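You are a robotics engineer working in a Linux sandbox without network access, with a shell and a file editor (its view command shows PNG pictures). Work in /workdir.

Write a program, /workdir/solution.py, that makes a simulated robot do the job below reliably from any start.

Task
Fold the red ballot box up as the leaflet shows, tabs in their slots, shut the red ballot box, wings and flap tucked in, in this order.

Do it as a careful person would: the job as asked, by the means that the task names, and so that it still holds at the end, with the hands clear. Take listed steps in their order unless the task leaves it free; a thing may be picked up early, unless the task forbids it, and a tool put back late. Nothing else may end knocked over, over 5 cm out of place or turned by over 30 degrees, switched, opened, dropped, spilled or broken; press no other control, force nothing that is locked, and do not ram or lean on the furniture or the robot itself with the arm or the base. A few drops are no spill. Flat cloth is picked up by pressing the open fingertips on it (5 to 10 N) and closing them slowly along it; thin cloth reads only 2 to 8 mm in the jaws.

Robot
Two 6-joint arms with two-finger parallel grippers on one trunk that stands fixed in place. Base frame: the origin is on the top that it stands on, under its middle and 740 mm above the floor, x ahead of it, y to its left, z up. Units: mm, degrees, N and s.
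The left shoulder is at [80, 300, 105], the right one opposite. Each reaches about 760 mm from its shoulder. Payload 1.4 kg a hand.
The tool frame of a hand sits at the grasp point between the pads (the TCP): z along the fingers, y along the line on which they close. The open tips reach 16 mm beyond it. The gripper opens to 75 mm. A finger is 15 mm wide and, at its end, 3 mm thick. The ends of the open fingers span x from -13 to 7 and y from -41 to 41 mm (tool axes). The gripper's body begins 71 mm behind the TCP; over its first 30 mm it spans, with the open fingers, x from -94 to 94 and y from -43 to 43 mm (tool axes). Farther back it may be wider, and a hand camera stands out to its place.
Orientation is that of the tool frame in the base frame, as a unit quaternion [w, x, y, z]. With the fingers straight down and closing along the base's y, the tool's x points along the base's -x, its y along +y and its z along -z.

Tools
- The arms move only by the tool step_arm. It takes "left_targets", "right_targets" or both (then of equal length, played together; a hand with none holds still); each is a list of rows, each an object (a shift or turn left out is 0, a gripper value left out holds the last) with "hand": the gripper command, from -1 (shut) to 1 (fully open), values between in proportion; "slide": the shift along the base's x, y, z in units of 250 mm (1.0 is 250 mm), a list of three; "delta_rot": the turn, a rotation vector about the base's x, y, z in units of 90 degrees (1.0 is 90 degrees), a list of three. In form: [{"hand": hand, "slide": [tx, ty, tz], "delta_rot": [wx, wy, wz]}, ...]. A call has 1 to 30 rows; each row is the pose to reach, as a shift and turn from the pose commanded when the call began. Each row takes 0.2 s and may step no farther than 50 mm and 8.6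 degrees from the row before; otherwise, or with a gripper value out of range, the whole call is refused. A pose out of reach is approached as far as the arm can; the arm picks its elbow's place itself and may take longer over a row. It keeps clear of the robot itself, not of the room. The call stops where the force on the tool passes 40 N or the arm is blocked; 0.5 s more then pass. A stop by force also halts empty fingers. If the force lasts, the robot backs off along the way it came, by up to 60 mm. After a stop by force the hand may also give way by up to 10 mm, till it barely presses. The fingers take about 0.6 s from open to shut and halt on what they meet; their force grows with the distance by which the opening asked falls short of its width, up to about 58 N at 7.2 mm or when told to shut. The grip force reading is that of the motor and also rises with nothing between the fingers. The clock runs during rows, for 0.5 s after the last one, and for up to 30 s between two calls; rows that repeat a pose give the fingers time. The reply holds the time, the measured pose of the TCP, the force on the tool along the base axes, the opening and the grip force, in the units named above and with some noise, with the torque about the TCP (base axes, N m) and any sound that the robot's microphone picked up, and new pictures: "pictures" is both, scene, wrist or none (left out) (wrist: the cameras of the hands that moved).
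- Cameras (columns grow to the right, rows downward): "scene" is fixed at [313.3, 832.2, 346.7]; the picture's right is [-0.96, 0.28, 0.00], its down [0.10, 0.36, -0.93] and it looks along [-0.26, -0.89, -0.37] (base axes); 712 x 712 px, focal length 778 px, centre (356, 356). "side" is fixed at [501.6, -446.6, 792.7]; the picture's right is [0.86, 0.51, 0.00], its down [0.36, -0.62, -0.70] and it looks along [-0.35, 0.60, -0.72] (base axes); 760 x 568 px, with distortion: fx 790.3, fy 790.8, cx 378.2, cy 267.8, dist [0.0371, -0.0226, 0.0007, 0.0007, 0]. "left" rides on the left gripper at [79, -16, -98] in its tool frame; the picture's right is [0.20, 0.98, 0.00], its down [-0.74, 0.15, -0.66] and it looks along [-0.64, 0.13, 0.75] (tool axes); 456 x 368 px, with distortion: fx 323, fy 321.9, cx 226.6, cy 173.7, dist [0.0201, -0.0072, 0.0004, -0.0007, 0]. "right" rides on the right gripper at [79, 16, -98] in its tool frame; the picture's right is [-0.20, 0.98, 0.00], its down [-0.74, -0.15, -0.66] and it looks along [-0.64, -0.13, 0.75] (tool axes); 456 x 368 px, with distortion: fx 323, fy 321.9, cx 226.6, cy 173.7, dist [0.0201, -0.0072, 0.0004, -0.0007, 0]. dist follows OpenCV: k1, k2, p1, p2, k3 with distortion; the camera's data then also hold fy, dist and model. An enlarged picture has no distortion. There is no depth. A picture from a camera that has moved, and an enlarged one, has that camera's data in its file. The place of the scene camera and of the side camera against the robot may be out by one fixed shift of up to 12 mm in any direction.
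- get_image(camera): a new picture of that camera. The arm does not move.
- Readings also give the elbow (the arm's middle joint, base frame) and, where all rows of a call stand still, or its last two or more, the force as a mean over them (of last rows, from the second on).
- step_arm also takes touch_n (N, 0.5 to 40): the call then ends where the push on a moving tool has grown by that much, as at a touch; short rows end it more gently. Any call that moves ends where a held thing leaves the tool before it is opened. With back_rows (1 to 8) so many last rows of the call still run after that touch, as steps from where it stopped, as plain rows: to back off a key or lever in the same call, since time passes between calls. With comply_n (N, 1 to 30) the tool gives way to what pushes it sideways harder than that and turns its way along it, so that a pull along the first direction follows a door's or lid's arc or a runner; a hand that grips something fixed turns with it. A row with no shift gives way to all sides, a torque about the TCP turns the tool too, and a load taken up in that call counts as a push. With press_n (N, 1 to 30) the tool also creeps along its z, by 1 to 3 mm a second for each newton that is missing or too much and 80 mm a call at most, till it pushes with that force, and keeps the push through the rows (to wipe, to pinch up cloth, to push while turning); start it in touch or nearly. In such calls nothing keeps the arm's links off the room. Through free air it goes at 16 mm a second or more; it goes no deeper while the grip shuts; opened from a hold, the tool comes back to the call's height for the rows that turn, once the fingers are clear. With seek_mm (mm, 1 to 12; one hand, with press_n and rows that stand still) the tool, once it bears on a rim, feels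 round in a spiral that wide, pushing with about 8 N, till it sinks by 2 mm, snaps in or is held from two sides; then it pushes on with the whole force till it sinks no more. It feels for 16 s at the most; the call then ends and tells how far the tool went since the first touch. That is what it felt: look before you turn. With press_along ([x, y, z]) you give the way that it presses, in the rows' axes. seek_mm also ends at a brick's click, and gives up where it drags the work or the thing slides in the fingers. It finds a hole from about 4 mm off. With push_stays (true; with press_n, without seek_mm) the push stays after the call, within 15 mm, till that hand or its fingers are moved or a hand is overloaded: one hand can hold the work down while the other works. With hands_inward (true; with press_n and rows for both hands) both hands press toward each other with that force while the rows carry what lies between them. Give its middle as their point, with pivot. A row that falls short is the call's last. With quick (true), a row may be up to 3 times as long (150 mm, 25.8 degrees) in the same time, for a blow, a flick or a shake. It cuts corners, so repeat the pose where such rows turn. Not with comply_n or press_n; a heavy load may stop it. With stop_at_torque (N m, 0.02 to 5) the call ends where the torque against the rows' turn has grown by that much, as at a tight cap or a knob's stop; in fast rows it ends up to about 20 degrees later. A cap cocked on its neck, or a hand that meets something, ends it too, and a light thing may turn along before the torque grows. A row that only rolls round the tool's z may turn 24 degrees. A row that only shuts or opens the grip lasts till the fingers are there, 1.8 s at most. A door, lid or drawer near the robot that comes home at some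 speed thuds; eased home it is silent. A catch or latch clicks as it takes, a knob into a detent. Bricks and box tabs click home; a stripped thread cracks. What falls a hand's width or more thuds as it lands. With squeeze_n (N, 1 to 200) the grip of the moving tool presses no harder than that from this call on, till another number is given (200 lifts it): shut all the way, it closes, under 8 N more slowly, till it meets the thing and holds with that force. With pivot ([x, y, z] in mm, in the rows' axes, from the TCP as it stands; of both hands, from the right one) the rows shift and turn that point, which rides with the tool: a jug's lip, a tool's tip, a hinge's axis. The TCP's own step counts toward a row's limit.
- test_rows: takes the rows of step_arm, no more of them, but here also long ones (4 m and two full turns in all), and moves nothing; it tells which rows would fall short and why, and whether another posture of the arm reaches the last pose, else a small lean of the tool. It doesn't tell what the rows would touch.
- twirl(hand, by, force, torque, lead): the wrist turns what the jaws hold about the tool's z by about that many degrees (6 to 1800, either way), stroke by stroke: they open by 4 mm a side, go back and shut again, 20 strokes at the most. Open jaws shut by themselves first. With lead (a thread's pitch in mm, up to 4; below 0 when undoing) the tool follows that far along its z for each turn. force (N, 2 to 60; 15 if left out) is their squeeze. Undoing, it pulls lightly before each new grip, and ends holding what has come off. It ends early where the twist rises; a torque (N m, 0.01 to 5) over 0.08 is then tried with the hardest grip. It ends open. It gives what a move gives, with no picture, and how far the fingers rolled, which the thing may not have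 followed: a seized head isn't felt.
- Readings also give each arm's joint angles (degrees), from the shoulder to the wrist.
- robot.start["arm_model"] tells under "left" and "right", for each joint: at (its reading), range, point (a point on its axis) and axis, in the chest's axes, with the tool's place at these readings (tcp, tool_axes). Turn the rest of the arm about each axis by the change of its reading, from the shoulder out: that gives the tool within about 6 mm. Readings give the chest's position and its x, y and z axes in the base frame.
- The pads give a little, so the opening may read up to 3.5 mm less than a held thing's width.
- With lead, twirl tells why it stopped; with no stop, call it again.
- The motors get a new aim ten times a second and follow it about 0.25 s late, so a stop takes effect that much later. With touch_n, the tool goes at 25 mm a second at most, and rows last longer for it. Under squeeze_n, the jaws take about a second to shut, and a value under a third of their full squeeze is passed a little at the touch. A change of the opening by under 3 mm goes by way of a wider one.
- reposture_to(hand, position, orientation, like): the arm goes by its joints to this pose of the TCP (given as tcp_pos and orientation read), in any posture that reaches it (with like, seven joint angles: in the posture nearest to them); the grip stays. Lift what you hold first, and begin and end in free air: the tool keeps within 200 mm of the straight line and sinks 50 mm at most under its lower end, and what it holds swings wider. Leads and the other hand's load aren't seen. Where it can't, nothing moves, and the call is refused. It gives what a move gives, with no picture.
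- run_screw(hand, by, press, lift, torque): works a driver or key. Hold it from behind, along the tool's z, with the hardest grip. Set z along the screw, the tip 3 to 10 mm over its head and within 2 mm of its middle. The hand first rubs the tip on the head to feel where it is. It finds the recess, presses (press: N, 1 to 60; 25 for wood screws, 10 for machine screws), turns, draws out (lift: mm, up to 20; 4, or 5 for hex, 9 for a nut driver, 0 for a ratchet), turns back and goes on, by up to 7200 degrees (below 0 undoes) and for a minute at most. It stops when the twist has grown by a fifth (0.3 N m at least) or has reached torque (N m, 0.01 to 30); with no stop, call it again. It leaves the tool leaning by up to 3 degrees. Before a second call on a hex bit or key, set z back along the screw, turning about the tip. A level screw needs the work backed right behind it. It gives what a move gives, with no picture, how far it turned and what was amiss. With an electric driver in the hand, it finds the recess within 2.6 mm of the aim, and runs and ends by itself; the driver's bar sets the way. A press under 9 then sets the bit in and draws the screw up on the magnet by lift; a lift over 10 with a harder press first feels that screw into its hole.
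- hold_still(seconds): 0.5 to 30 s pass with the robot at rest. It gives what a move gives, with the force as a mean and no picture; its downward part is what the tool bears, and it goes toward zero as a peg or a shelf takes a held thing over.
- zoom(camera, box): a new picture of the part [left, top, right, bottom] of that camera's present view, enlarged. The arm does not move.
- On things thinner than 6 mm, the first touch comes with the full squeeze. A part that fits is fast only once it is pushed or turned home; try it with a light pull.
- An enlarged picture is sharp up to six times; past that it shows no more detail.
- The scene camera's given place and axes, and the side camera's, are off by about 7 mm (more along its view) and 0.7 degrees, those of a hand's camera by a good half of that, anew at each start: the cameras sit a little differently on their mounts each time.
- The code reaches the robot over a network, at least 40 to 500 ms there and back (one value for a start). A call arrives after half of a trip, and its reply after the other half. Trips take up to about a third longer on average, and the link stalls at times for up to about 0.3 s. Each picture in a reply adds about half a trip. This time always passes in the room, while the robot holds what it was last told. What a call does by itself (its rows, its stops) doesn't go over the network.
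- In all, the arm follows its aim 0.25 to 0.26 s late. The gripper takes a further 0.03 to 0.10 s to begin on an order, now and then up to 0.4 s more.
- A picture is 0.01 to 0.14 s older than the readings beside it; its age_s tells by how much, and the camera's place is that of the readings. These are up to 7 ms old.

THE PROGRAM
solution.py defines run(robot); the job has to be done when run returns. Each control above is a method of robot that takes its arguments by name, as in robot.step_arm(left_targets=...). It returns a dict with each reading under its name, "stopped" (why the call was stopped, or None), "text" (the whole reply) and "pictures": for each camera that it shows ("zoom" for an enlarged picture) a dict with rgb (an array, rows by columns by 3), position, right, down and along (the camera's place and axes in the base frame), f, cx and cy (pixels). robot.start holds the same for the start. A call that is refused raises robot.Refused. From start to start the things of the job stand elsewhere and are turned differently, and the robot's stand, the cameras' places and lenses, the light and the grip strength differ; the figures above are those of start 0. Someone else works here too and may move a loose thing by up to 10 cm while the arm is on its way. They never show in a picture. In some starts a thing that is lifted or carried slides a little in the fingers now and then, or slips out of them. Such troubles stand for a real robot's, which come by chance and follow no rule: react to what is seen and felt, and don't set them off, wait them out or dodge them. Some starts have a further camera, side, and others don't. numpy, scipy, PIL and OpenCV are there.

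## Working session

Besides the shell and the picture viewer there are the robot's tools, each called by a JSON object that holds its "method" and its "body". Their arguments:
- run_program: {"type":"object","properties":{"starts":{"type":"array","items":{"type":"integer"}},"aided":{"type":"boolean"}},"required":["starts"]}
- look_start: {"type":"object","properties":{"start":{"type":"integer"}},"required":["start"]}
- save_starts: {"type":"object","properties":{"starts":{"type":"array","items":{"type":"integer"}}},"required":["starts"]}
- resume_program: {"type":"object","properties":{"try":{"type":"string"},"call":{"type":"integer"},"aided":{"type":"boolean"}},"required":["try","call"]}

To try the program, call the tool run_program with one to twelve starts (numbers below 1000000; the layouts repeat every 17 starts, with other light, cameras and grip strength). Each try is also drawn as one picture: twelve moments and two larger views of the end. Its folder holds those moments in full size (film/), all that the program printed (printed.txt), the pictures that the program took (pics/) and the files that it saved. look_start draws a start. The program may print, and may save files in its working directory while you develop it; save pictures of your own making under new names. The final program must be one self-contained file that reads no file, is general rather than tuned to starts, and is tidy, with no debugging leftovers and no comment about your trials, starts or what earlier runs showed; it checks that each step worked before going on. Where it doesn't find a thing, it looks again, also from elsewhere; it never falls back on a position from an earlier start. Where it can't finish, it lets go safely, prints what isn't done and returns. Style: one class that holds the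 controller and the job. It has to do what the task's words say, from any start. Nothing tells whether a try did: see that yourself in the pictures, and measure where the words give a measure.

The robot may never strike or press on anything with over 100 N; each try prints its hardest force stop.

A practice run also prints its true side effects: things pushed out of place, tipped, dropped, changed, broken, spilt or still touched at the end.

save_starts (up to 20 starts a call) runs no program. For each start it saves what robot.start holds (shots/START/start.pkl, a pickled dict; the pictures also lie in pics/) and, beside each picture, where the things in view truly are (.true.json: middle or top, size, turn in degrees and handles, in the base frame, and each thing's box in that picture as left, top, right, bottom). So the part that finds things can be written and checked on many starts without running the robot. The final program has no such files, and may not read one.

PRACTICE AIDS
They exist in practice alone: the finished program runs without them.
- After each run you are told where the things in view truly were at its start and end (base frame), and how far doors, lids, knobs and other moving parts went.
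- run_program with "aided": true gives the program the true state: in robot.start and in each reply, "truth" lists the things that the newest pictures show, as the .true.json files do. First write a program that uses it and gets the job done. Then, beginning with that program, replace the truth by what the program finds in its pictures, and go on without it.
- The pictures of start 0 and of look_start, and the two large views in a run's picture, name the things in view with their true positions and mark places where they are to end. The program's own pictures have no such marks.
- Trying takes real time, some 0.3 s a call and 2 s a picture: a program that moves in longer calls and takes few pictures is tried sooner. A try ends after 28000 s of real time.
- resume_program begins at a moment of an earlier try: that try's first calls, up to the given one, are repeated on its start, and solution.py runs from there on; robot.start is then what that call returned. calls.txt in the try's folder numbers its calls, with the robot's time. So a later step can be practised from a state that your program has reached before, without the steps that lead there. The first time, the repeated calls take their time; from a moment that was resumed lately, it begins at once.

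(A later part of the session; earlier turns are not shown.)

```bash
cd /workdir; ls; ls dev; wc -l dev/*.py; cat mk
```

```text
dev
dev_ctx6
mk
pics
runs
shots
solution.py
start0
v
a_geo.py
b_vis.py
base.py
c_ctl.py
cal1.py
cal2.py
cal3.py
d_job.py
devkit.py
dry.py
exp.py
exp_full.py
geo.py
kin.py
mont.py
off.py
old_drag.py
rect.py
t_find.py
vis.py
   377 dev/a_geo.py
   177 dev/b_vis.py
    85 dev/base.py
   478 dev/c_ctl.py
    26 dev/cal1.py
    33 dev/cal2.py
    32 dev/cal3.py
   526 dev/d_job.py
   111 dev/devkit.py
    32 dev/dry.py
    29 dev/exp.py
     8 dev/exp_full.py
    15 dev/geo.py
    39 dev/kin.py
    17 dev/mont.py
    32 dev/off.py
    60 dev/old_drag.py
    19 dev/rect.py
     9 dev/t_find.py
   165 dev/vis.py
  2270 total
#!/usr/bin/env python3
"mk [checkpoint.pkl]: dev build of solution.py from dev/*.py + dev/exp.py"
import sys,base64,zlib,pickle,glob
import numpy
blob='None'
if len(sys.argv)>1:
    f=sorted(glob.glob(f'/workdir/runs/{sys.argv[1]}*/ck_{sys.argv[2]}.pkl'))[-1];b=open(f,'rb').read();blob=repr(base64.b64encode(zlib.compress(b)).decode());print(f,'call',pickle.loads(b)['n'])
src=''.join(open(f'/workdir/dev/{n}.py').read() for n in('a_geo','b_vis','c_ctl','d_job','devkit','exp'))
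open('/workdir/solution.py','w').write(src+'\nSTATE_BLOB='+blob+'\n');compile(src,'solution.py','exec')
```

```bash
cd /workdir; cat dev/a_geo.py dev/b_vis.py
```

```text
import re
from itertools import product
from types import SimpleNamespace

import cv2
import numpy as np
from scipy.spatial import ConvexHull
from scipy.spatial.distance import cdist
from scipy.spatial.transform import Rotation

# ---------------------------------------------------------------- rotations

def turn(x=0.0, y=0.0, z=0.0):
    """Rotation matrix of a rotation vector in degrees."""
    size = (x * x + y * y + z * z) ** 0.5
    if size < 1e-9:
        return np.eye(3)
    k = np.array([[0, -z, y], [z, 0, -x], [-y, x, 0]]) / size
    return np.eye(3) + np.sin(np.radians(size)) * k + (1 - np.cos(np.radians(size))) * k @ k


def turn_of(matrix):
    return Rotation.from_matrix(matrix).as_rotvec(degrees=True)


def unit(v):
    v = np.asarray(v, float)
    return v / np.linalg.norm(v)


def axes(z, x):
    """Axes with the given z, and x as near to the given one as can be."""
    z = unit(z)
    x = unit(x - z * (z @ x))
    return np.column_stack([x, np.cross(z, x), z])


def sind(a):
    return np.sin(np.radians(a))


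def cosd(a):
    return np.cos(np.radians(a))

# ---------------------------------------------------------------- the arms
# A tool pose is (place of the middle of the fingertips, axes).

HANDS = ("left", "right")
SIGN = {"left": 1, "right": -1}
OTHER = {"left": "right", "right": "left"}
SHOULDER = {h: np.array([60.0, 300.0 * SIGN[h], 105.0]) for h in HANDS}
LOW = np.array([-148, -88, 2, -88, 2, -118.0])
HIGH = np.array([173, 118, 175, 88, 178, 118.0])
DOWN = np.diag([-1.0, 1.0, -1.0])
TIP = 16.0                                                  # fingertips beyond the TCP
GIVE = np.degrees(1 / np.array([80, 80, 80, 10, 10, 10.0]))  # servo, degrees per N m
FLEX = np.array([0.09, 0.09, 0.08, 0.9, 1.3, 0.9])           # behind the motors, degrees per N m


def chain(hand, q):
    """Tool pose, a point on each joint's axis, and those axes."""
    s = SIGN[hand]
    r = turn(z=-s * q[0])
    p1 = SHOULDER[hand] + 20 * r[:, 0]
    side = r[:, 1]
    p2 = p1 + r @ turn(y=q[1]) @ [0, 0, 264]
    p3 = p2 + r @ turn(y=q[1] + q[2] - 90) @ [245, 0, 60]
    r = r @ turn(y=q[1] + q[2] + q[3] - 180)
    p4, ahead = p3 - 73.9 * r[:, 2], r[:, 0]
    r = r @ turn(x=s * (q[4] - 90)) @ turn(z=s * q[5])
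    return ((p4 + r @ [-44, 0, -166.4 - TIP], r @ DOWN), np.array([SHOULDER[hand], p1, p2, p3, p4, p4]),
            np.array([[0, 0, -s], side, side, side, s * ahead, s * r[:, 2]]))


def joints_for(hand, pose):
    """Joint angles for a tool pose; out of reach, those of the stretched arm."""
    s, (p, r) = SIGN[hand], pose
    wrist = p - (166.4 + TIP) * r[:, 2] - 44 * r[:, 0] - SHOULDER[hand]
    azimuth = np.degrees(np.arctan2(wrist[1], wrist[0]))
    m = turn(z=-azimuth) @ r @ DOWN
    pitch, yaw, roll = np.degrees([np.arctan2(m[0, 2], m[2, 2]), -np.arcsin(np.clip(m[1, 2], -1, 1)),
                                   np.arctan2(m[1, 0], m[1, 1])])
    out, up = np.hypot(*wrist[:2]) - 20 + 73.9 * sind(pitch), wrist[2] + 73.9 * cosd(pitch)
    fore = np.hypot(245, 60)
    bend = np.arccos(np.clip((out ** 2 + up ** 2 - 264 ** 2 - fore ** 2) / (2 * 264 * fore), -1, 1))
    shoulder = np.degrees(np.arctan2(out, up) - np.arctan2(fore * np.sin(bend), 264 + fore * np.cos(bend)))
    elbow = np.degrees(bend + np.arctan2(60, 245))
    return np.array([-s * azimuth, shoulder, elbow, (pitch - shoulder - elbow) % 360 - 180, 90 + s * yaw, s * roll])


def joint_room(q):
    return min((q - LOW).min(), (HIGH - q).min(), q[2] - 20)


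def torques(hand, q, force, at=(0, 0, 0)):
    """Joint torques (N m) of a force at a point of the tool."""
    (p, r), points, lines = chain(hand, q)
    return (np.cross(p + r @ at - points, force) * lines).sum(1) / 1000


def sag(hand, q):
    """How far the arm's own weight bends each joint."""
    (p, r), pts, lines = chain(hand, q)
    where = np.array([(pts[1] + pts[2]) / 2, (pts[2] + pts[3]) / 2,
                      (pts[3] + pts[4]) / 2 + 30 * SIGN[hand] * lines[4], pts[4] + 20 * r[:, 2],
                      p + r @ [-40, 0, -116]])
    weight = 9.81 * np.array([1.47, 0.98, 0.47, 0.4, 0.55])
    load = np.zeros(6)
    for j in range(1, 6):
        lever = weight[j - 1:] @ (where[j - 1:] - pts[j])
        load[j] = (lever[0] * lines[j, 1] - lever[1] * lines[j, 0]) / 1000
    return FLEX * load


def true_pose(hand, q, error, bent=None):
    """Where the tool is at motor angles q; error: stand shift, stand turn, joint offsets."""
    p, r = chain(hand, q + error[6:12] + (sag(hand, q) if bent is None else bent))[0]
    stand = turn(*error[3:6])
    return SHOULDER[hand] + error[:3] + stand @ (p - SHOULDER[hand]), stand @ r


def motor_angles(hand, pose, error):
    """The inverse of true_pose."""
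    stand = turn(*error[3:6]).T
    q = joints_for(hand, (SHOULDER[hand] + stand @ (pose[0] - SHOULDER[hand] - error[:3]), stand @ pose[1]))
    return q - error[6:12] - sag(hand, q - error[6:12])


def block(xs, ys, zs):
    return np.array([[x, y, z] for x in xs for y in ys for z in zs], float)


# One finger, from its tip back: (z, how far it reaches toward -x, thickness).
FINGER = [(0, -6, 2), (-20, -23, 5.5), (-50, -50, 17), (-68, -88, 26), (-87, -92, 26)]
FINGER_BLOCKS = [np.vstack([block((x, 7), (0, t), (z,)) for z, x, t in pair]) for pair in zip(FINGER, FINGER[1:])]
PALM = block((-94, 12), (-48, 48), (-87, -117))
FINGER_HULLS = [ConvexHull(b).equations for b in FINGER_BLOCKS]
PALM_HULL = ConvexHull(PALM).equations
MAST = [((0, 0, 5), (0, 0, 35), 52), ((0, 0, 50), (0, 0, 85), 38), ((0, 0, 80), (-170, 0, 650), 22)]


def arm_rods(hand, q, error):
    """The arm behind the palm as rods (end, end, radius)."""
    (p, r), pts, lines = chain(hand, q + error[6:12])
    side, ahead, y = lines[1], SIGN[hand] * lines[4], -16 * SIGN[hand]
    knee = pts[2] + turn(*(side * -63)) @ unit(pts[3] - pts[2]) * 60
    rods = [(pts[0] - [0, 0, 100], pts[0], 42), (pts[1] - 15 * side, pts[1] + 15 * side, 46), (pts[1], pts[2], 42),
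            (pts[2] - 20 * side, pts[2] + 20 * side, 50), (pts[2], knee, 50), (knee, pts[3], 38),
            (pts[3] - 12 * side, pts[3] + 12 * side, 42), (pts[3], pts[4], 38), (pts[4], pts[4] + 75 * ahead, 40),
            (p + r @ [-44, 0, -125], pts[4], 32), (p + r @ [-20, 0, -141], p + r @ [80, y, -124], 7),
            (p + r @ [85, y, -121], p + r @ [87, y, -123], 19)]
    stand = turn(*error[3:6])
    return [(*(SHOULDER[hand] + error[:3] + stand @ (e - SHOULDER[hand]) for e in (a, b)), size) for a, b, size in rods]


def balls_of(rods):
    """Rods as rows of (x, y, z, radius)."""
    return np.array([[*(np.array(a) + t * np.subtract(b, a)), size] for a, b, size in rods
                     for t in np.linspace(0, 1, 2 + int(np.linalg.norm(np.subtract(b, a)) / max(size, 15)))])


FINGER_SKIN = np.array([[x, y, -z] for z in (0, 7, 14, 21, 30, 40, 50, 59, 68, 78)
                        for reach, thick in [[np.interp(z, [-f[0] for f in FINGER], [f[k] for f in FINGER]) for k in (1, 2)]]
                        for x in np.linspace(reach, 6.5, 2 + int(-reach / 14)) for y in (0, thick)])
BLADE_SKIN = np.array([[x, y, -z] for z in range(0, 69, 2)
                       for reach, thick in [[np.interp(z, [-f[0] for f in FINGER], [f[k] for f in FINGER]) for k in (1, 2)]]
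                       for x in (reach, 6.5) for y in (-thick, thick)])
PALM_SKIN = block(np.linspace(-94, 12, 7), np.linspace(-48, 48, 7), (-87, -117))
MAST_BALLS = balls_of(MAST)


def hand_skin(pose, opening):
    """Points on fingers and palm as rows of (x, y, z, 0)."""
    finger = FINGER_SKIN + [0, opening / 2, 0]
    points = np.vstack([finger, finger * [1, -1, 1], PALM_SKIN]) @ pose[1].T + pose[0]
    return np.column_stack([points, np.zeros(len(points))])


def gap(a, b):
    """Least distance between two sets of balls."""
    return (cdist(a[:, :3], b[:, :3]) - a[:, 3:] - b[:, 3]).min()


def arm_shape(hand, q, opening, error):
    """Balls that cover an arm: its root, its middle, and its hand."""
    rods = arm_rods(hand, q, error)
    return (balls_of(rods[:3]), balls_of(rods[3:9]),
            np.vstack([hand_skin(true_pose(hand, q, error, 0), opening), balls_of(rods[9:])]))


SWEEP = np.array([6, 6, 5.5, 4.5, 3.5, 1.8])  # about how far the hand goes, mm per degree of each joint


def free_way(start, goal, is_free):
    """Joint angles to pass on a free way from start to goal (two growing trees, then short cuts), or None."""
    random = np.random.default_rng(0)

    def reach(a, b, most=np.inf):
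        """How far it is free from a toward b."""
        count = int(np.linalg.norm((b - a) * SWEEP) / 11) + 1
        for k in range(count):
            if k >= most or not is_free(a + (b - a) * (k + 1) / count):
                return a + (b - a) * k / count
        return b

    def grow(tree, target, most):
        branch = min(tree, key=lambda way: np.linalg.norm((way[-1] - target) * SWEEP))
        end = reach(branch[-1], target, most)
        if not np.array_equal(end, branch[-1]):
            branch = branch + [end]
            tree.append(branch)
        return branch

    trees, way = [[[start]], [[goal]]], [start, goal] if reach(start, goal) is goal else None
    for k in range(0 if way else 600):
        near = start + (goal - start) * random.uniform() + random.normal(size=6) * (140 + k / 2) / SWEEP
        one = grow(trees[k % 2], np.clip(near, LOW + 4, HIGH - 4), 10)
        two = grow(trees[1 - k % 2], one[-1], np.inf)
        if np.array_equal(one[-1], two[-1]):
            way = two + one[-2::-1] if k % 2 else one + two[-2::-1]
            break
    if way is None:
        return None
    short, k = [], 0
    while k < len(way) - 1:
        k = next(j for j in range(len(way) - 1, k, -1) if j == k + 1 or reach(way[k], way[j]) is way[j])
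        short.append(way[k])
    return short


def tool_turns(leans):
    """Tool axes that lean from straight down by these angles, to all sides and with any roll."""
    return [turn(lean * cosd(side), lean * sind(side)) @ turn(z=roll) @ DOWN
            for lean in leans for side in range(0, 360, 30 if lean else 360) for roll in range(0, 360, 45)]


def blade_turns(inward, leans, slants=(0, 20, -20, 40, -40)):
    """Tool axes whose flat side faces a direction, leaning back from it and slanting across it."""
    across = np.cross(inward, (0, 0, 1))
    return [axes(cosd(slant) * (sind(lean) * np.array(inward) - [0, 0, cosd(lean)]) + sind(slant) * across, side * across)
            for lean in leans for slant in slants for side in (1, -1)]


def rod_distance(a0, a1, b0, b1):
    """Distance between segments; the arguments broadcast."""
    u, v, w = a1 - a0, b1 - b0, a0 - b0
    uu, vv, uv, uw, vw = ((m * n).sum(-1) for m, n in ((u, u), (v, v), (u, v), (u, w), (v, w)))
    s = np.clip((uv * vw - vv * uw) / (uu * vv - uv * uv + 1e-9), 0, 1)
    t = np.clip((uv * s + vw) / (vv + 1e-9), 0, 1)
    s = np.clip((uv * t - uw) / (uu + 1e-9), 0, 1)
    return np.linalg.norm(w + s[..., None] * u - t[..., None] * v, axis=-1)

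# ---------------------------------------------------------------- the box
# Box axes: x along the floor, y toward the lid, z up. Panels are given as they lie in the flat blank:
# (parent, point on the crease, direction of the crease, outline).

def both_halves(half):
    return half + [(-x, y) for x, y in half[::-1]]


def make_panels():
    ear = [(95, 59.7), (143, 59.7), (146.5, 63), (146.5, 101.5), (122, 115), (95, 117)]
    wing = [(87, 122), (96, 123), (106, 127.5), (116, 136), (126, 148), (134, 159), (141, 170), (141, 203), (87, 222)]
    flap = [(82.7, 228.7), (82.7, 266), (81.2, 273.7), (76.8, 280.1), (70.4, 284.5), (62.7, 286)]
    panels = {"floor": (None, (0, 0), (1, 0), both_halves([(98.1, -56.5), (98.1, 56.5)])),
              "front": ("floor", (0, -56.5), (-1, 0), both_halves([(95, -119.3), (95, -56.5)])),
              "back": ("floor", (0, 56.5), (1, 0), both_halves([(95, 56.5), (95, 119.6)])),
              "lid": ("back", (0, 119.6), (1, 0), both_halves([(87.5, 119.6), (87.5, 228.7)])),
              "flap": ("lid", (0, 228.7), (1, 0), both_halves(flap))}
    for s, end in ((1, "+"), (-1, "-")):
        for name, parent, crease, outline in (
                ("front ear", "front", 95, [(x, -y) for x, y in ear]), ("back ear", "back", 95, ear),
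                ("outer", "floor", 98.1, [(98.1, -57.8), (161.2, -57.8), (161.2, 57.8), (98.1, 57.8)]),
                ("top", "outer" + end, 161.2, [(161.2, -53.7), (168, -53.7), (168, 53.7), (161.2, 53.7)]),
                ("inner", "top" + end, 168, [(168, -53.7), (228.3, -51), (228.3, 51), (168, 53.7)]),
                ("wing", "lid", 87, wing)):
            panels[name + end] = (parent, (s * crease, 0), (0, -s), [(s * x, y) for x, y in outline])
    return panels


PANELS = make_panels()
NAMES = list(PANELS)
INDEX = {name: i for i, name in enumerate(NAMES)}
HOLES = {"floor": [[(a * 88.8, b * 18), (a * 93.6, b * 18), (a * 93.6, b * 41.5), (a * 88.8, b * 41.5)]
                   for a in (1, -1) for b in (1, -1)],
         "lid": [both_halves([(45, 154.5), (45, 162.5)])],
         "front": [[(10 * cosd(a), 10 * sind(a) - 119.3) for a in range(0, 181, 30)]]}
MOMENT = {"front": 210, "back": 210, "lid": 220, "flap": 200, "outer": 130, "top": 120, "inner": 120, "wing": 110,
          "front ear": 62, "back ear": 62}  # N mm at which a crease yields
MARK = {1: "+", -1: "-"}  # the ends of the box
HALF = 1.5  # half the card's thickness


def side_panels(end):
    return [name + MARK[end] for name in ("outer", "top", "inner", "front ear", "back ear")]


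def sprung(angle):
    """Where a crease comes to rest after a fold to this angle."""
    return 0.6 * angle - 4


def anticlockwise(outline):
    p = np.array(outline, float)
    q = np.roll(p, -1, 0)
    return p if (p[:, 0] * q[:, 1] - p[:, 1] * q[:, 0]).sum() > 0 else p[::-1]


def half_planes(outline):
    p = anticlockwise(outline)
    e = np.roll(p, -1, 0) - p
    n = np.column_stack([e[:, 1], -e[:, 0]]) / np.linalg.norm(e, axis=1)[:, None]
    return n.T, (n * p).sum(1)


BORDERS = [half_planes(PANELS[name][3]) for name in NAMES]
HOLE_BORDERS = [[half_planes(hole) for hole in HOLES.get(name, [])] for name in NAMES]


def on_panel(i, xy):
    normals, offsets = BORDERS[i]
    inside = (xy @ normals < offsets).all(1)
    for normals, offsets in HOLE_BORDERS[i]:
        inside &= ~(xy @ normals < offsets).all(1)
    return inside


def rim_samples(step):
    """Rows of (panel, x, y, direction x, direction y) along all edges."""
    rows = []
    for i, name in enumerate(NAMES):
        for ring in [anticlockwise(PANELS[name][3])] + [anticlockwise(h)[::-1] for h in HOLES.get(name, [])]:
            for a, b in zip(ring, np.roll(ring, -1, 0)):
                t, count = unit(b - a), max(1, round(np.linalg.norm(b - a) / step))
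                for p in a + np.outer((np.arange(count) + 0.5) / count, b - a):
                    at_tab = abs(p[0]) > 228 and 17 < abs(p[1]) < 43
                    if not at_tab and on_panel(i, (p + [-t[1] / 2, t[0] / 2])[None])[0]:
                        rows.append([i, *p, *t])
    return np.array(rows)


RIM = rim_samples(4)
# The state of the box: x, y, z, yaw, tilt about its x and y, then the angle of every crease.
STATE = {name: i for i, name in enumerate(["x", "y", "z", "yaw", "tilt x", "tilt y"] + NAMES[1:])}


def panel_frames(state):
    """For each panel the turn and shift that take the flat blank to the base frame."""
    r, p = np.empty((len(NAMES), 3, 3)), np.empty((len(NAMES), 3))
    r[0], p[0] = turn(z=state[3]) @ turn(state[4], state[5]), state[:3] + [0, 0, HALF]
    for i, name in enumerate(NAMES[1:], 1):
        parent, (x, y), (dx, dy), _ = PANELS[name]
        j, fold = INDEX[parent], turn(dx * state[5 + i], dy * state[5 + i])
        r[i], p[i] = r[j] @ fold, p[j] + r[j] @ ([x, y, 0] - fold @ [x, y, 0])
    return r, p


def first_hit(frames, origin, rays):
    """How far along each ray the card is met; infinite where it is not."""
    nearest = np.full(len(rays), np.inf)
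    for i, (r, p) in enumerate(zip(*frames)):
        o, d = (origin - p) @ r, rays @ r
        t = (np.sign(o[2]) * HALF - o[2]) / np.where(abs(d[:, 2]) < 1e-9, 1e-9, d[:, 2])
        met = (t > 0) & (t < nearest) & on_panel(i, o[:2] + t[:, None] * d[:, :2])
        nearest[met] = t[met]
    return nearest


def card_distance(frames, points, names=NAMES):
    """Distance of each point from the named panels."""
    nearest = np.full(len(points), np.inf)
    for i in map(INDEX.get, names):
        flat = (points - frames[1][i]) @ frames[0][i]
        beside = (flat[:, :2] @ BORDERS[i][0] - BORDERS[i][1]).max(1)
        nearest = np.minimum(nearest, np.hypot(beside.clip(0), (abs(flat[:, 2]) - HALF).clip(0)))
    return nearest

# ---------------------------------------------------------------- pictures
# A camera pose is (place, axes with the columns right, down, along).

RED = 0.2  # share of red above which a pixel is card


def make_view(picture, camera):
    image = cv2.GaussianBlur(picture["rgb"].astype(np.float32), (0, 0), 0.7)
    excess = image[..., 0] - (image[..., 1] + image[..., 2]) / 2
    u, _, v = np.linalg.svd(np.array([picture["right"], picture["down"], picture["along"]], float).T)
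    return SimpleNamespace(
        camera=camera, rgb=picture["rgb"], excess=excess, red=excess / (image.sum(2) + 12),
        given=(np.array(picture["position"], float), u @ v), size=np.array(excess.shape[::-1]),
        focal=np.array([picture["f"], picture.get("fy", picture["f"])]),
        centre=np.array([picture["cx"], picture["cy"]]) - 0.5, lens=picture.get("dist"), rods=[], hands=[])


def project(view, pose, points):
    local = (points - pose[0]) @ pose[1]
    x, y = (np.clip(local[..., k] / np.maximum(local[..., 2], 1e-3), -1.6, 1.6) for k in (0, 1))
    if view.lens is not None:
        k1, k2, p1, p2 = view.lens[:4]
        rr = x * x + y * y
        grow = 1 + k1 * rr + k2 * rr * rr
        x, y = (x * grow + 2 * p1 * x * y + p2 * (rr + 2 * x * x), y * grow + p1 * (rr + 2 * y * y) + 2 * p2 * x * y)
    return np.stack([x, y], -1) * view.focal + view.centre


def sample(image, pixels):
    return cv2.remap(image, pixels[..., 0].astype(np.float32), pixels[..., 1].astype(np.float32),
                     cv2.INTER_LINEAR, borderMode=cv2.BORDER_REPLICATE)


def in_picture(view, pixels, margin=3):
    return ((pixels > margin) & (pixels < view.size - 1 - margin)).all(-1)


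def behind_robot(view, origin, points):
    """Which points the robot hides from a camera at origin."""
    hidden = np.zeros(len(points), bool)
    for a, b, size in view.rods:
        hidden |= rod_distance(origin, points, np.asarray(a, float), np.asarray(b, float)) < size
    for (p, r), opening, margin in view.hands:
        o, d = (origin - p) @ r, (points - origin) @ r
        parts = [(PALM_HULL, o, d)] + [(hull, o * [1, s, 1] - [0, opening / 2, 0], d * [1, s, 1])
                                       for hull in FINGER_HULLS for s in (1, -1)]
        for hull, start, rays in parts:
            slope = rays @ hull[:, :3].T
            t = -(hull[:, :3] @ start + hull[:, 3] - margin) / np.where(abs(slope) < 1e-9, 1e-9, slope)
            hidden |= np.where(slope < 0, t, 0).max(1).clip(0) < np.where(slope >= 0, t, 1).min(1).clip(None, 1)
    return hidden


def silhouette(view, pose, frames, rim=RIM):
    """Visible samples of the card's outline: panel, flat point, pixel, outward normal."""
    r, p = frames
    panel, origin = rim[:, 0].astype(int), pose[0]
    facing = np.sign(((origin - p) * r[:, :, 2]).sum(1))[panel]
    flat = np.column_stack([rim[:, 1:3], HALF * facing])
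    points = np.einsum("nij,nj->ni", r[panel], flat) + p[panel]
    pixels, rays = project(view, pose, points), points - origin
    far = np.linalg.norm(rays, axis=1)
    keep = in_picture(view, pixels) & (rays @ pose[1][:, 2] > 20) & (abs((rays * r[panel, :, 2]).sum(1)) > 0.06 * far)
    rim, panel, facing, flat, points, pixels, rays, far = (
        a[keep] for a in (rim, panel, facing, flat, points, pixels, rays, far))
    outward = np.cross(rays, np.einsum("nij,nj->ni", r[panel, :, :2], rim[:, 3:5])) * facing[:, None]
    outward /= np.linalg.norm(outward, axis=1)[:, None] + 1e-9
    normals = project(view, pose, points + outward) - pixels
    normals /= np.linalg.norm(normals, axis=1)[:, None] + 1e-9
    keep = np.isinf(first_hit(frames, origin, rays + outward * (2.5 * np.maximum(1, far / view.focal[0]))[:, None]))
    keep[keep] = first_hit(frames, origin, (rays - 0.3 * outward)[keep]) > 1 - 6 / far[keep]
    keep[keep] = ~behind_robot(view, origin, points[keep])
    return panel[keep], flat[keep], pixels[keep], normals[keep]


def match_edges(view, pose, frames, reach):
    """Pairs the outline with steps from red to not red within reach pixels."""
    panel, flat, pixels, normals = silhouette(view, pose, frames)
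    found, offset = np.zeros(len(panel), bool), np.zeros(len(panel))
    if len(panel):
        t = np.arange(-reach - 3, reach + 3.01, 0.5)
        line = pixels[:, None] + normals[:, None] * t[None, :, None]
        excess, red, seen, t = sample(view.excess, line), sample(view.red, line), in_picture(view, line, 0), t[6:-6]
        step = excess[:, 4:-8] - excess[:, 8:-4]
        crossing = (red[:, :-12] > RED) & (red[:, 12:] < RED) & seen[:, :-12] & seen[:, 12:]
        score = np.where(crossing, step * np.exp(-0.5 * (t / reach) ** 2), 0)
        row, best = np.arange(len(panel)), score.argmax(1).clip(1, len(t) - 2)
        a, b, c = (step[row, best + k] for k in (-1, 0, 1))
        offset = t[best] + np.clip(0.25 * (a - c) / np.minimum(a - 2 * b + c, -1e-6), -0.5, 0.5)
        found = score[row, best] > 4
    return SimpleNamespace(panel=panel[found], flat=flat[found], normals=normals[found], sought=panel,
                           pixels=(pixels + normals * offset[:, None])[found])


def edge_errors(view, pose, frames, match):
    points = np.einsum("nij,nj->ni", frames[0][match.panel], match.flat) + frames[1][match.panel]
    return ((project(view, pose, points) - match.pixels) * match.normals).sum(1)


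def fit_edges(views, model, x, prior, spread, reaches, extra=None, before=None):
    """Robust least squares of x; model(x) gives (camera pose, panel frames) for each view."""
    x, free = np.array(x, float), np.flatnonzero(spread > 0)
    for reach in reaches:
        if before:
            before(x)
        matches = [match_edges(v, *m, reach) for v, m in zip(views, model(x))]

        def errors(y):
            return np.concatenate([edge_errors(v, *m, e) for v, m, e in zip(views, model(y), matches)]
                                  + [extra(y) if extra else []])

        base, count = errors(x), sum(len(m.panel) for m in matches)
        slope = np.column_stack([(errors(x + 0.02 * np.eye(len(x))[k]) - base) / 0.02 for k in free])
        change = np.zeros(len(free))
        for _ in range(6):
            weight = 0.4 / (1 + ((base + slope @ change) / max(1.0, reach / 3)) ** 2) ** 2
            weight[count:] = 1
            info = slope.T @ (slope * weight[:, None]) + np.diag(spread[free] ** -2.0)
            change = -np.linalg.solve(info, slope.T @ (weight * base) + (x - prior)[free] / spread[free] ** 2)
        x[free] += change
    doubt = np.zeros(len(x))
    doubt[free] = np.sqrt(np.diag(np.linalg.inv(info)))
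    left = np.split((base + slope @ change)[:count], np.cumsum([len(m.panel) for m in matches])[:-1])
    return SimpleNamespace(x=x, doubt=doubt, matches=matches, agree=[abs(e) < 2 for e in left],
                           share=[(abs(e) < 2).sum() / max(1, len(m.sought)) for e, m in zip(left, matches)])


def picture_shift(view, pose, frames, span):
    """The shift in the picture that lays the outline best on the rim of the red."""
    _, _, pixels, normals = silhouette(view, pose, frames)
    if not len(pixels):
        return np.zeros(2)
    card = cv2.GaussianBlur((view.red > RED).astype(np.float32), (0, 0), 3)
    steps = np.arange(-span, span + 1, 3)
    shifts = np.stack(np.meshgrid(steps, steps), -1).reshape(-1, 1, 2)
    score = (sample(card, pixels - 5 * normals + shifts) - sample(card, pixels + 5 * normals + shifts)).mean(1)
    return shifts[score.argmax(), 0]


def search_blank(views, poses, cell=4.0):
    """Place and yaw of the flat blank on the table, and how well it fits there."""
    xs, ys = np.arange(-500, 900, cell), np.arange(-800, 800, cell)
    points = np.stack([*np.meshgrid(xs, ys), np.full((len(ys), len(xs)), 2 * HALF)], -1)
    votes = np.zeros(points.shape[:2], np.float32)
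    for view, pose in zip(views, poses):
        pixels = project(view, pose, points)
        red, seen = sample(view.red, pixels) > RED, in_picture(view, pixels) & ((points - pose[0]) @ pose[1][:, 2] > 50)
        seen[seen & ~red] = ~behind_robot(view, pose[0], points[seen & ~red])
        votes += seen * np.where(red, 1, -1)
    votes, half, best = votes.clip(-1, 1), int(330 / cell), (-np.inf, None)
    for yaw in range(0, 360, 3):
        shape = np.zeros((2 * half + 1,) * 2, np.float32)
        for _, _, _, outline in PANELS.values():
            cv2.fillConvexPoly(shape, np.int32(16 * (np.array(outline) @ turn(z=yaw)[:2, :2].T / cell + half)), 1,
                               shift=4)
        score = cv2.matchTemplate(votes, (2 * shape - cv2.dilate(shape, np.ones((9, 9)))) / shape.sum(), cv2.TM_CCORR)
        row, column = np.unravel_index(score.argmax(), score.shape)
        if score.max() > best[0]:
            best = (float(score.max()), (xs[column + half], ys[row + half], yaw))
    return best


def finger_apex(view, guess, up):
    """Pixel of a dark fingertip in front of the red card, near a guess; None if it is not clear."""
    steps = np.arange(-26, 26, 0.25)
    across = np.array([-up[1], up[0]])
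    patch = sample(view.excess, guess - steps[:, None, None] * up + steps[None, :, None] * across)
    dark = (patch < 0.5 * np.percentile(patch, 70)).astype(np.uint8)
    _, labels = cv2.connectedComponents(dark)
    if not 0.03 < dark.mean() < 0.45 or not labels[-1].any():
        return None
    rows, columns = np.nonzero(labels == np.bincount(labels[-1][labels[-1] > 0]).argmax())
    end = columns[rows < rows.min() + 14]
    if rows.min() == 0 or np.ptp(end) > 70:
        return None
    return guess - steps[rows.min()] * up + (steps[0] + 0.25 * end.mean()) * across
```

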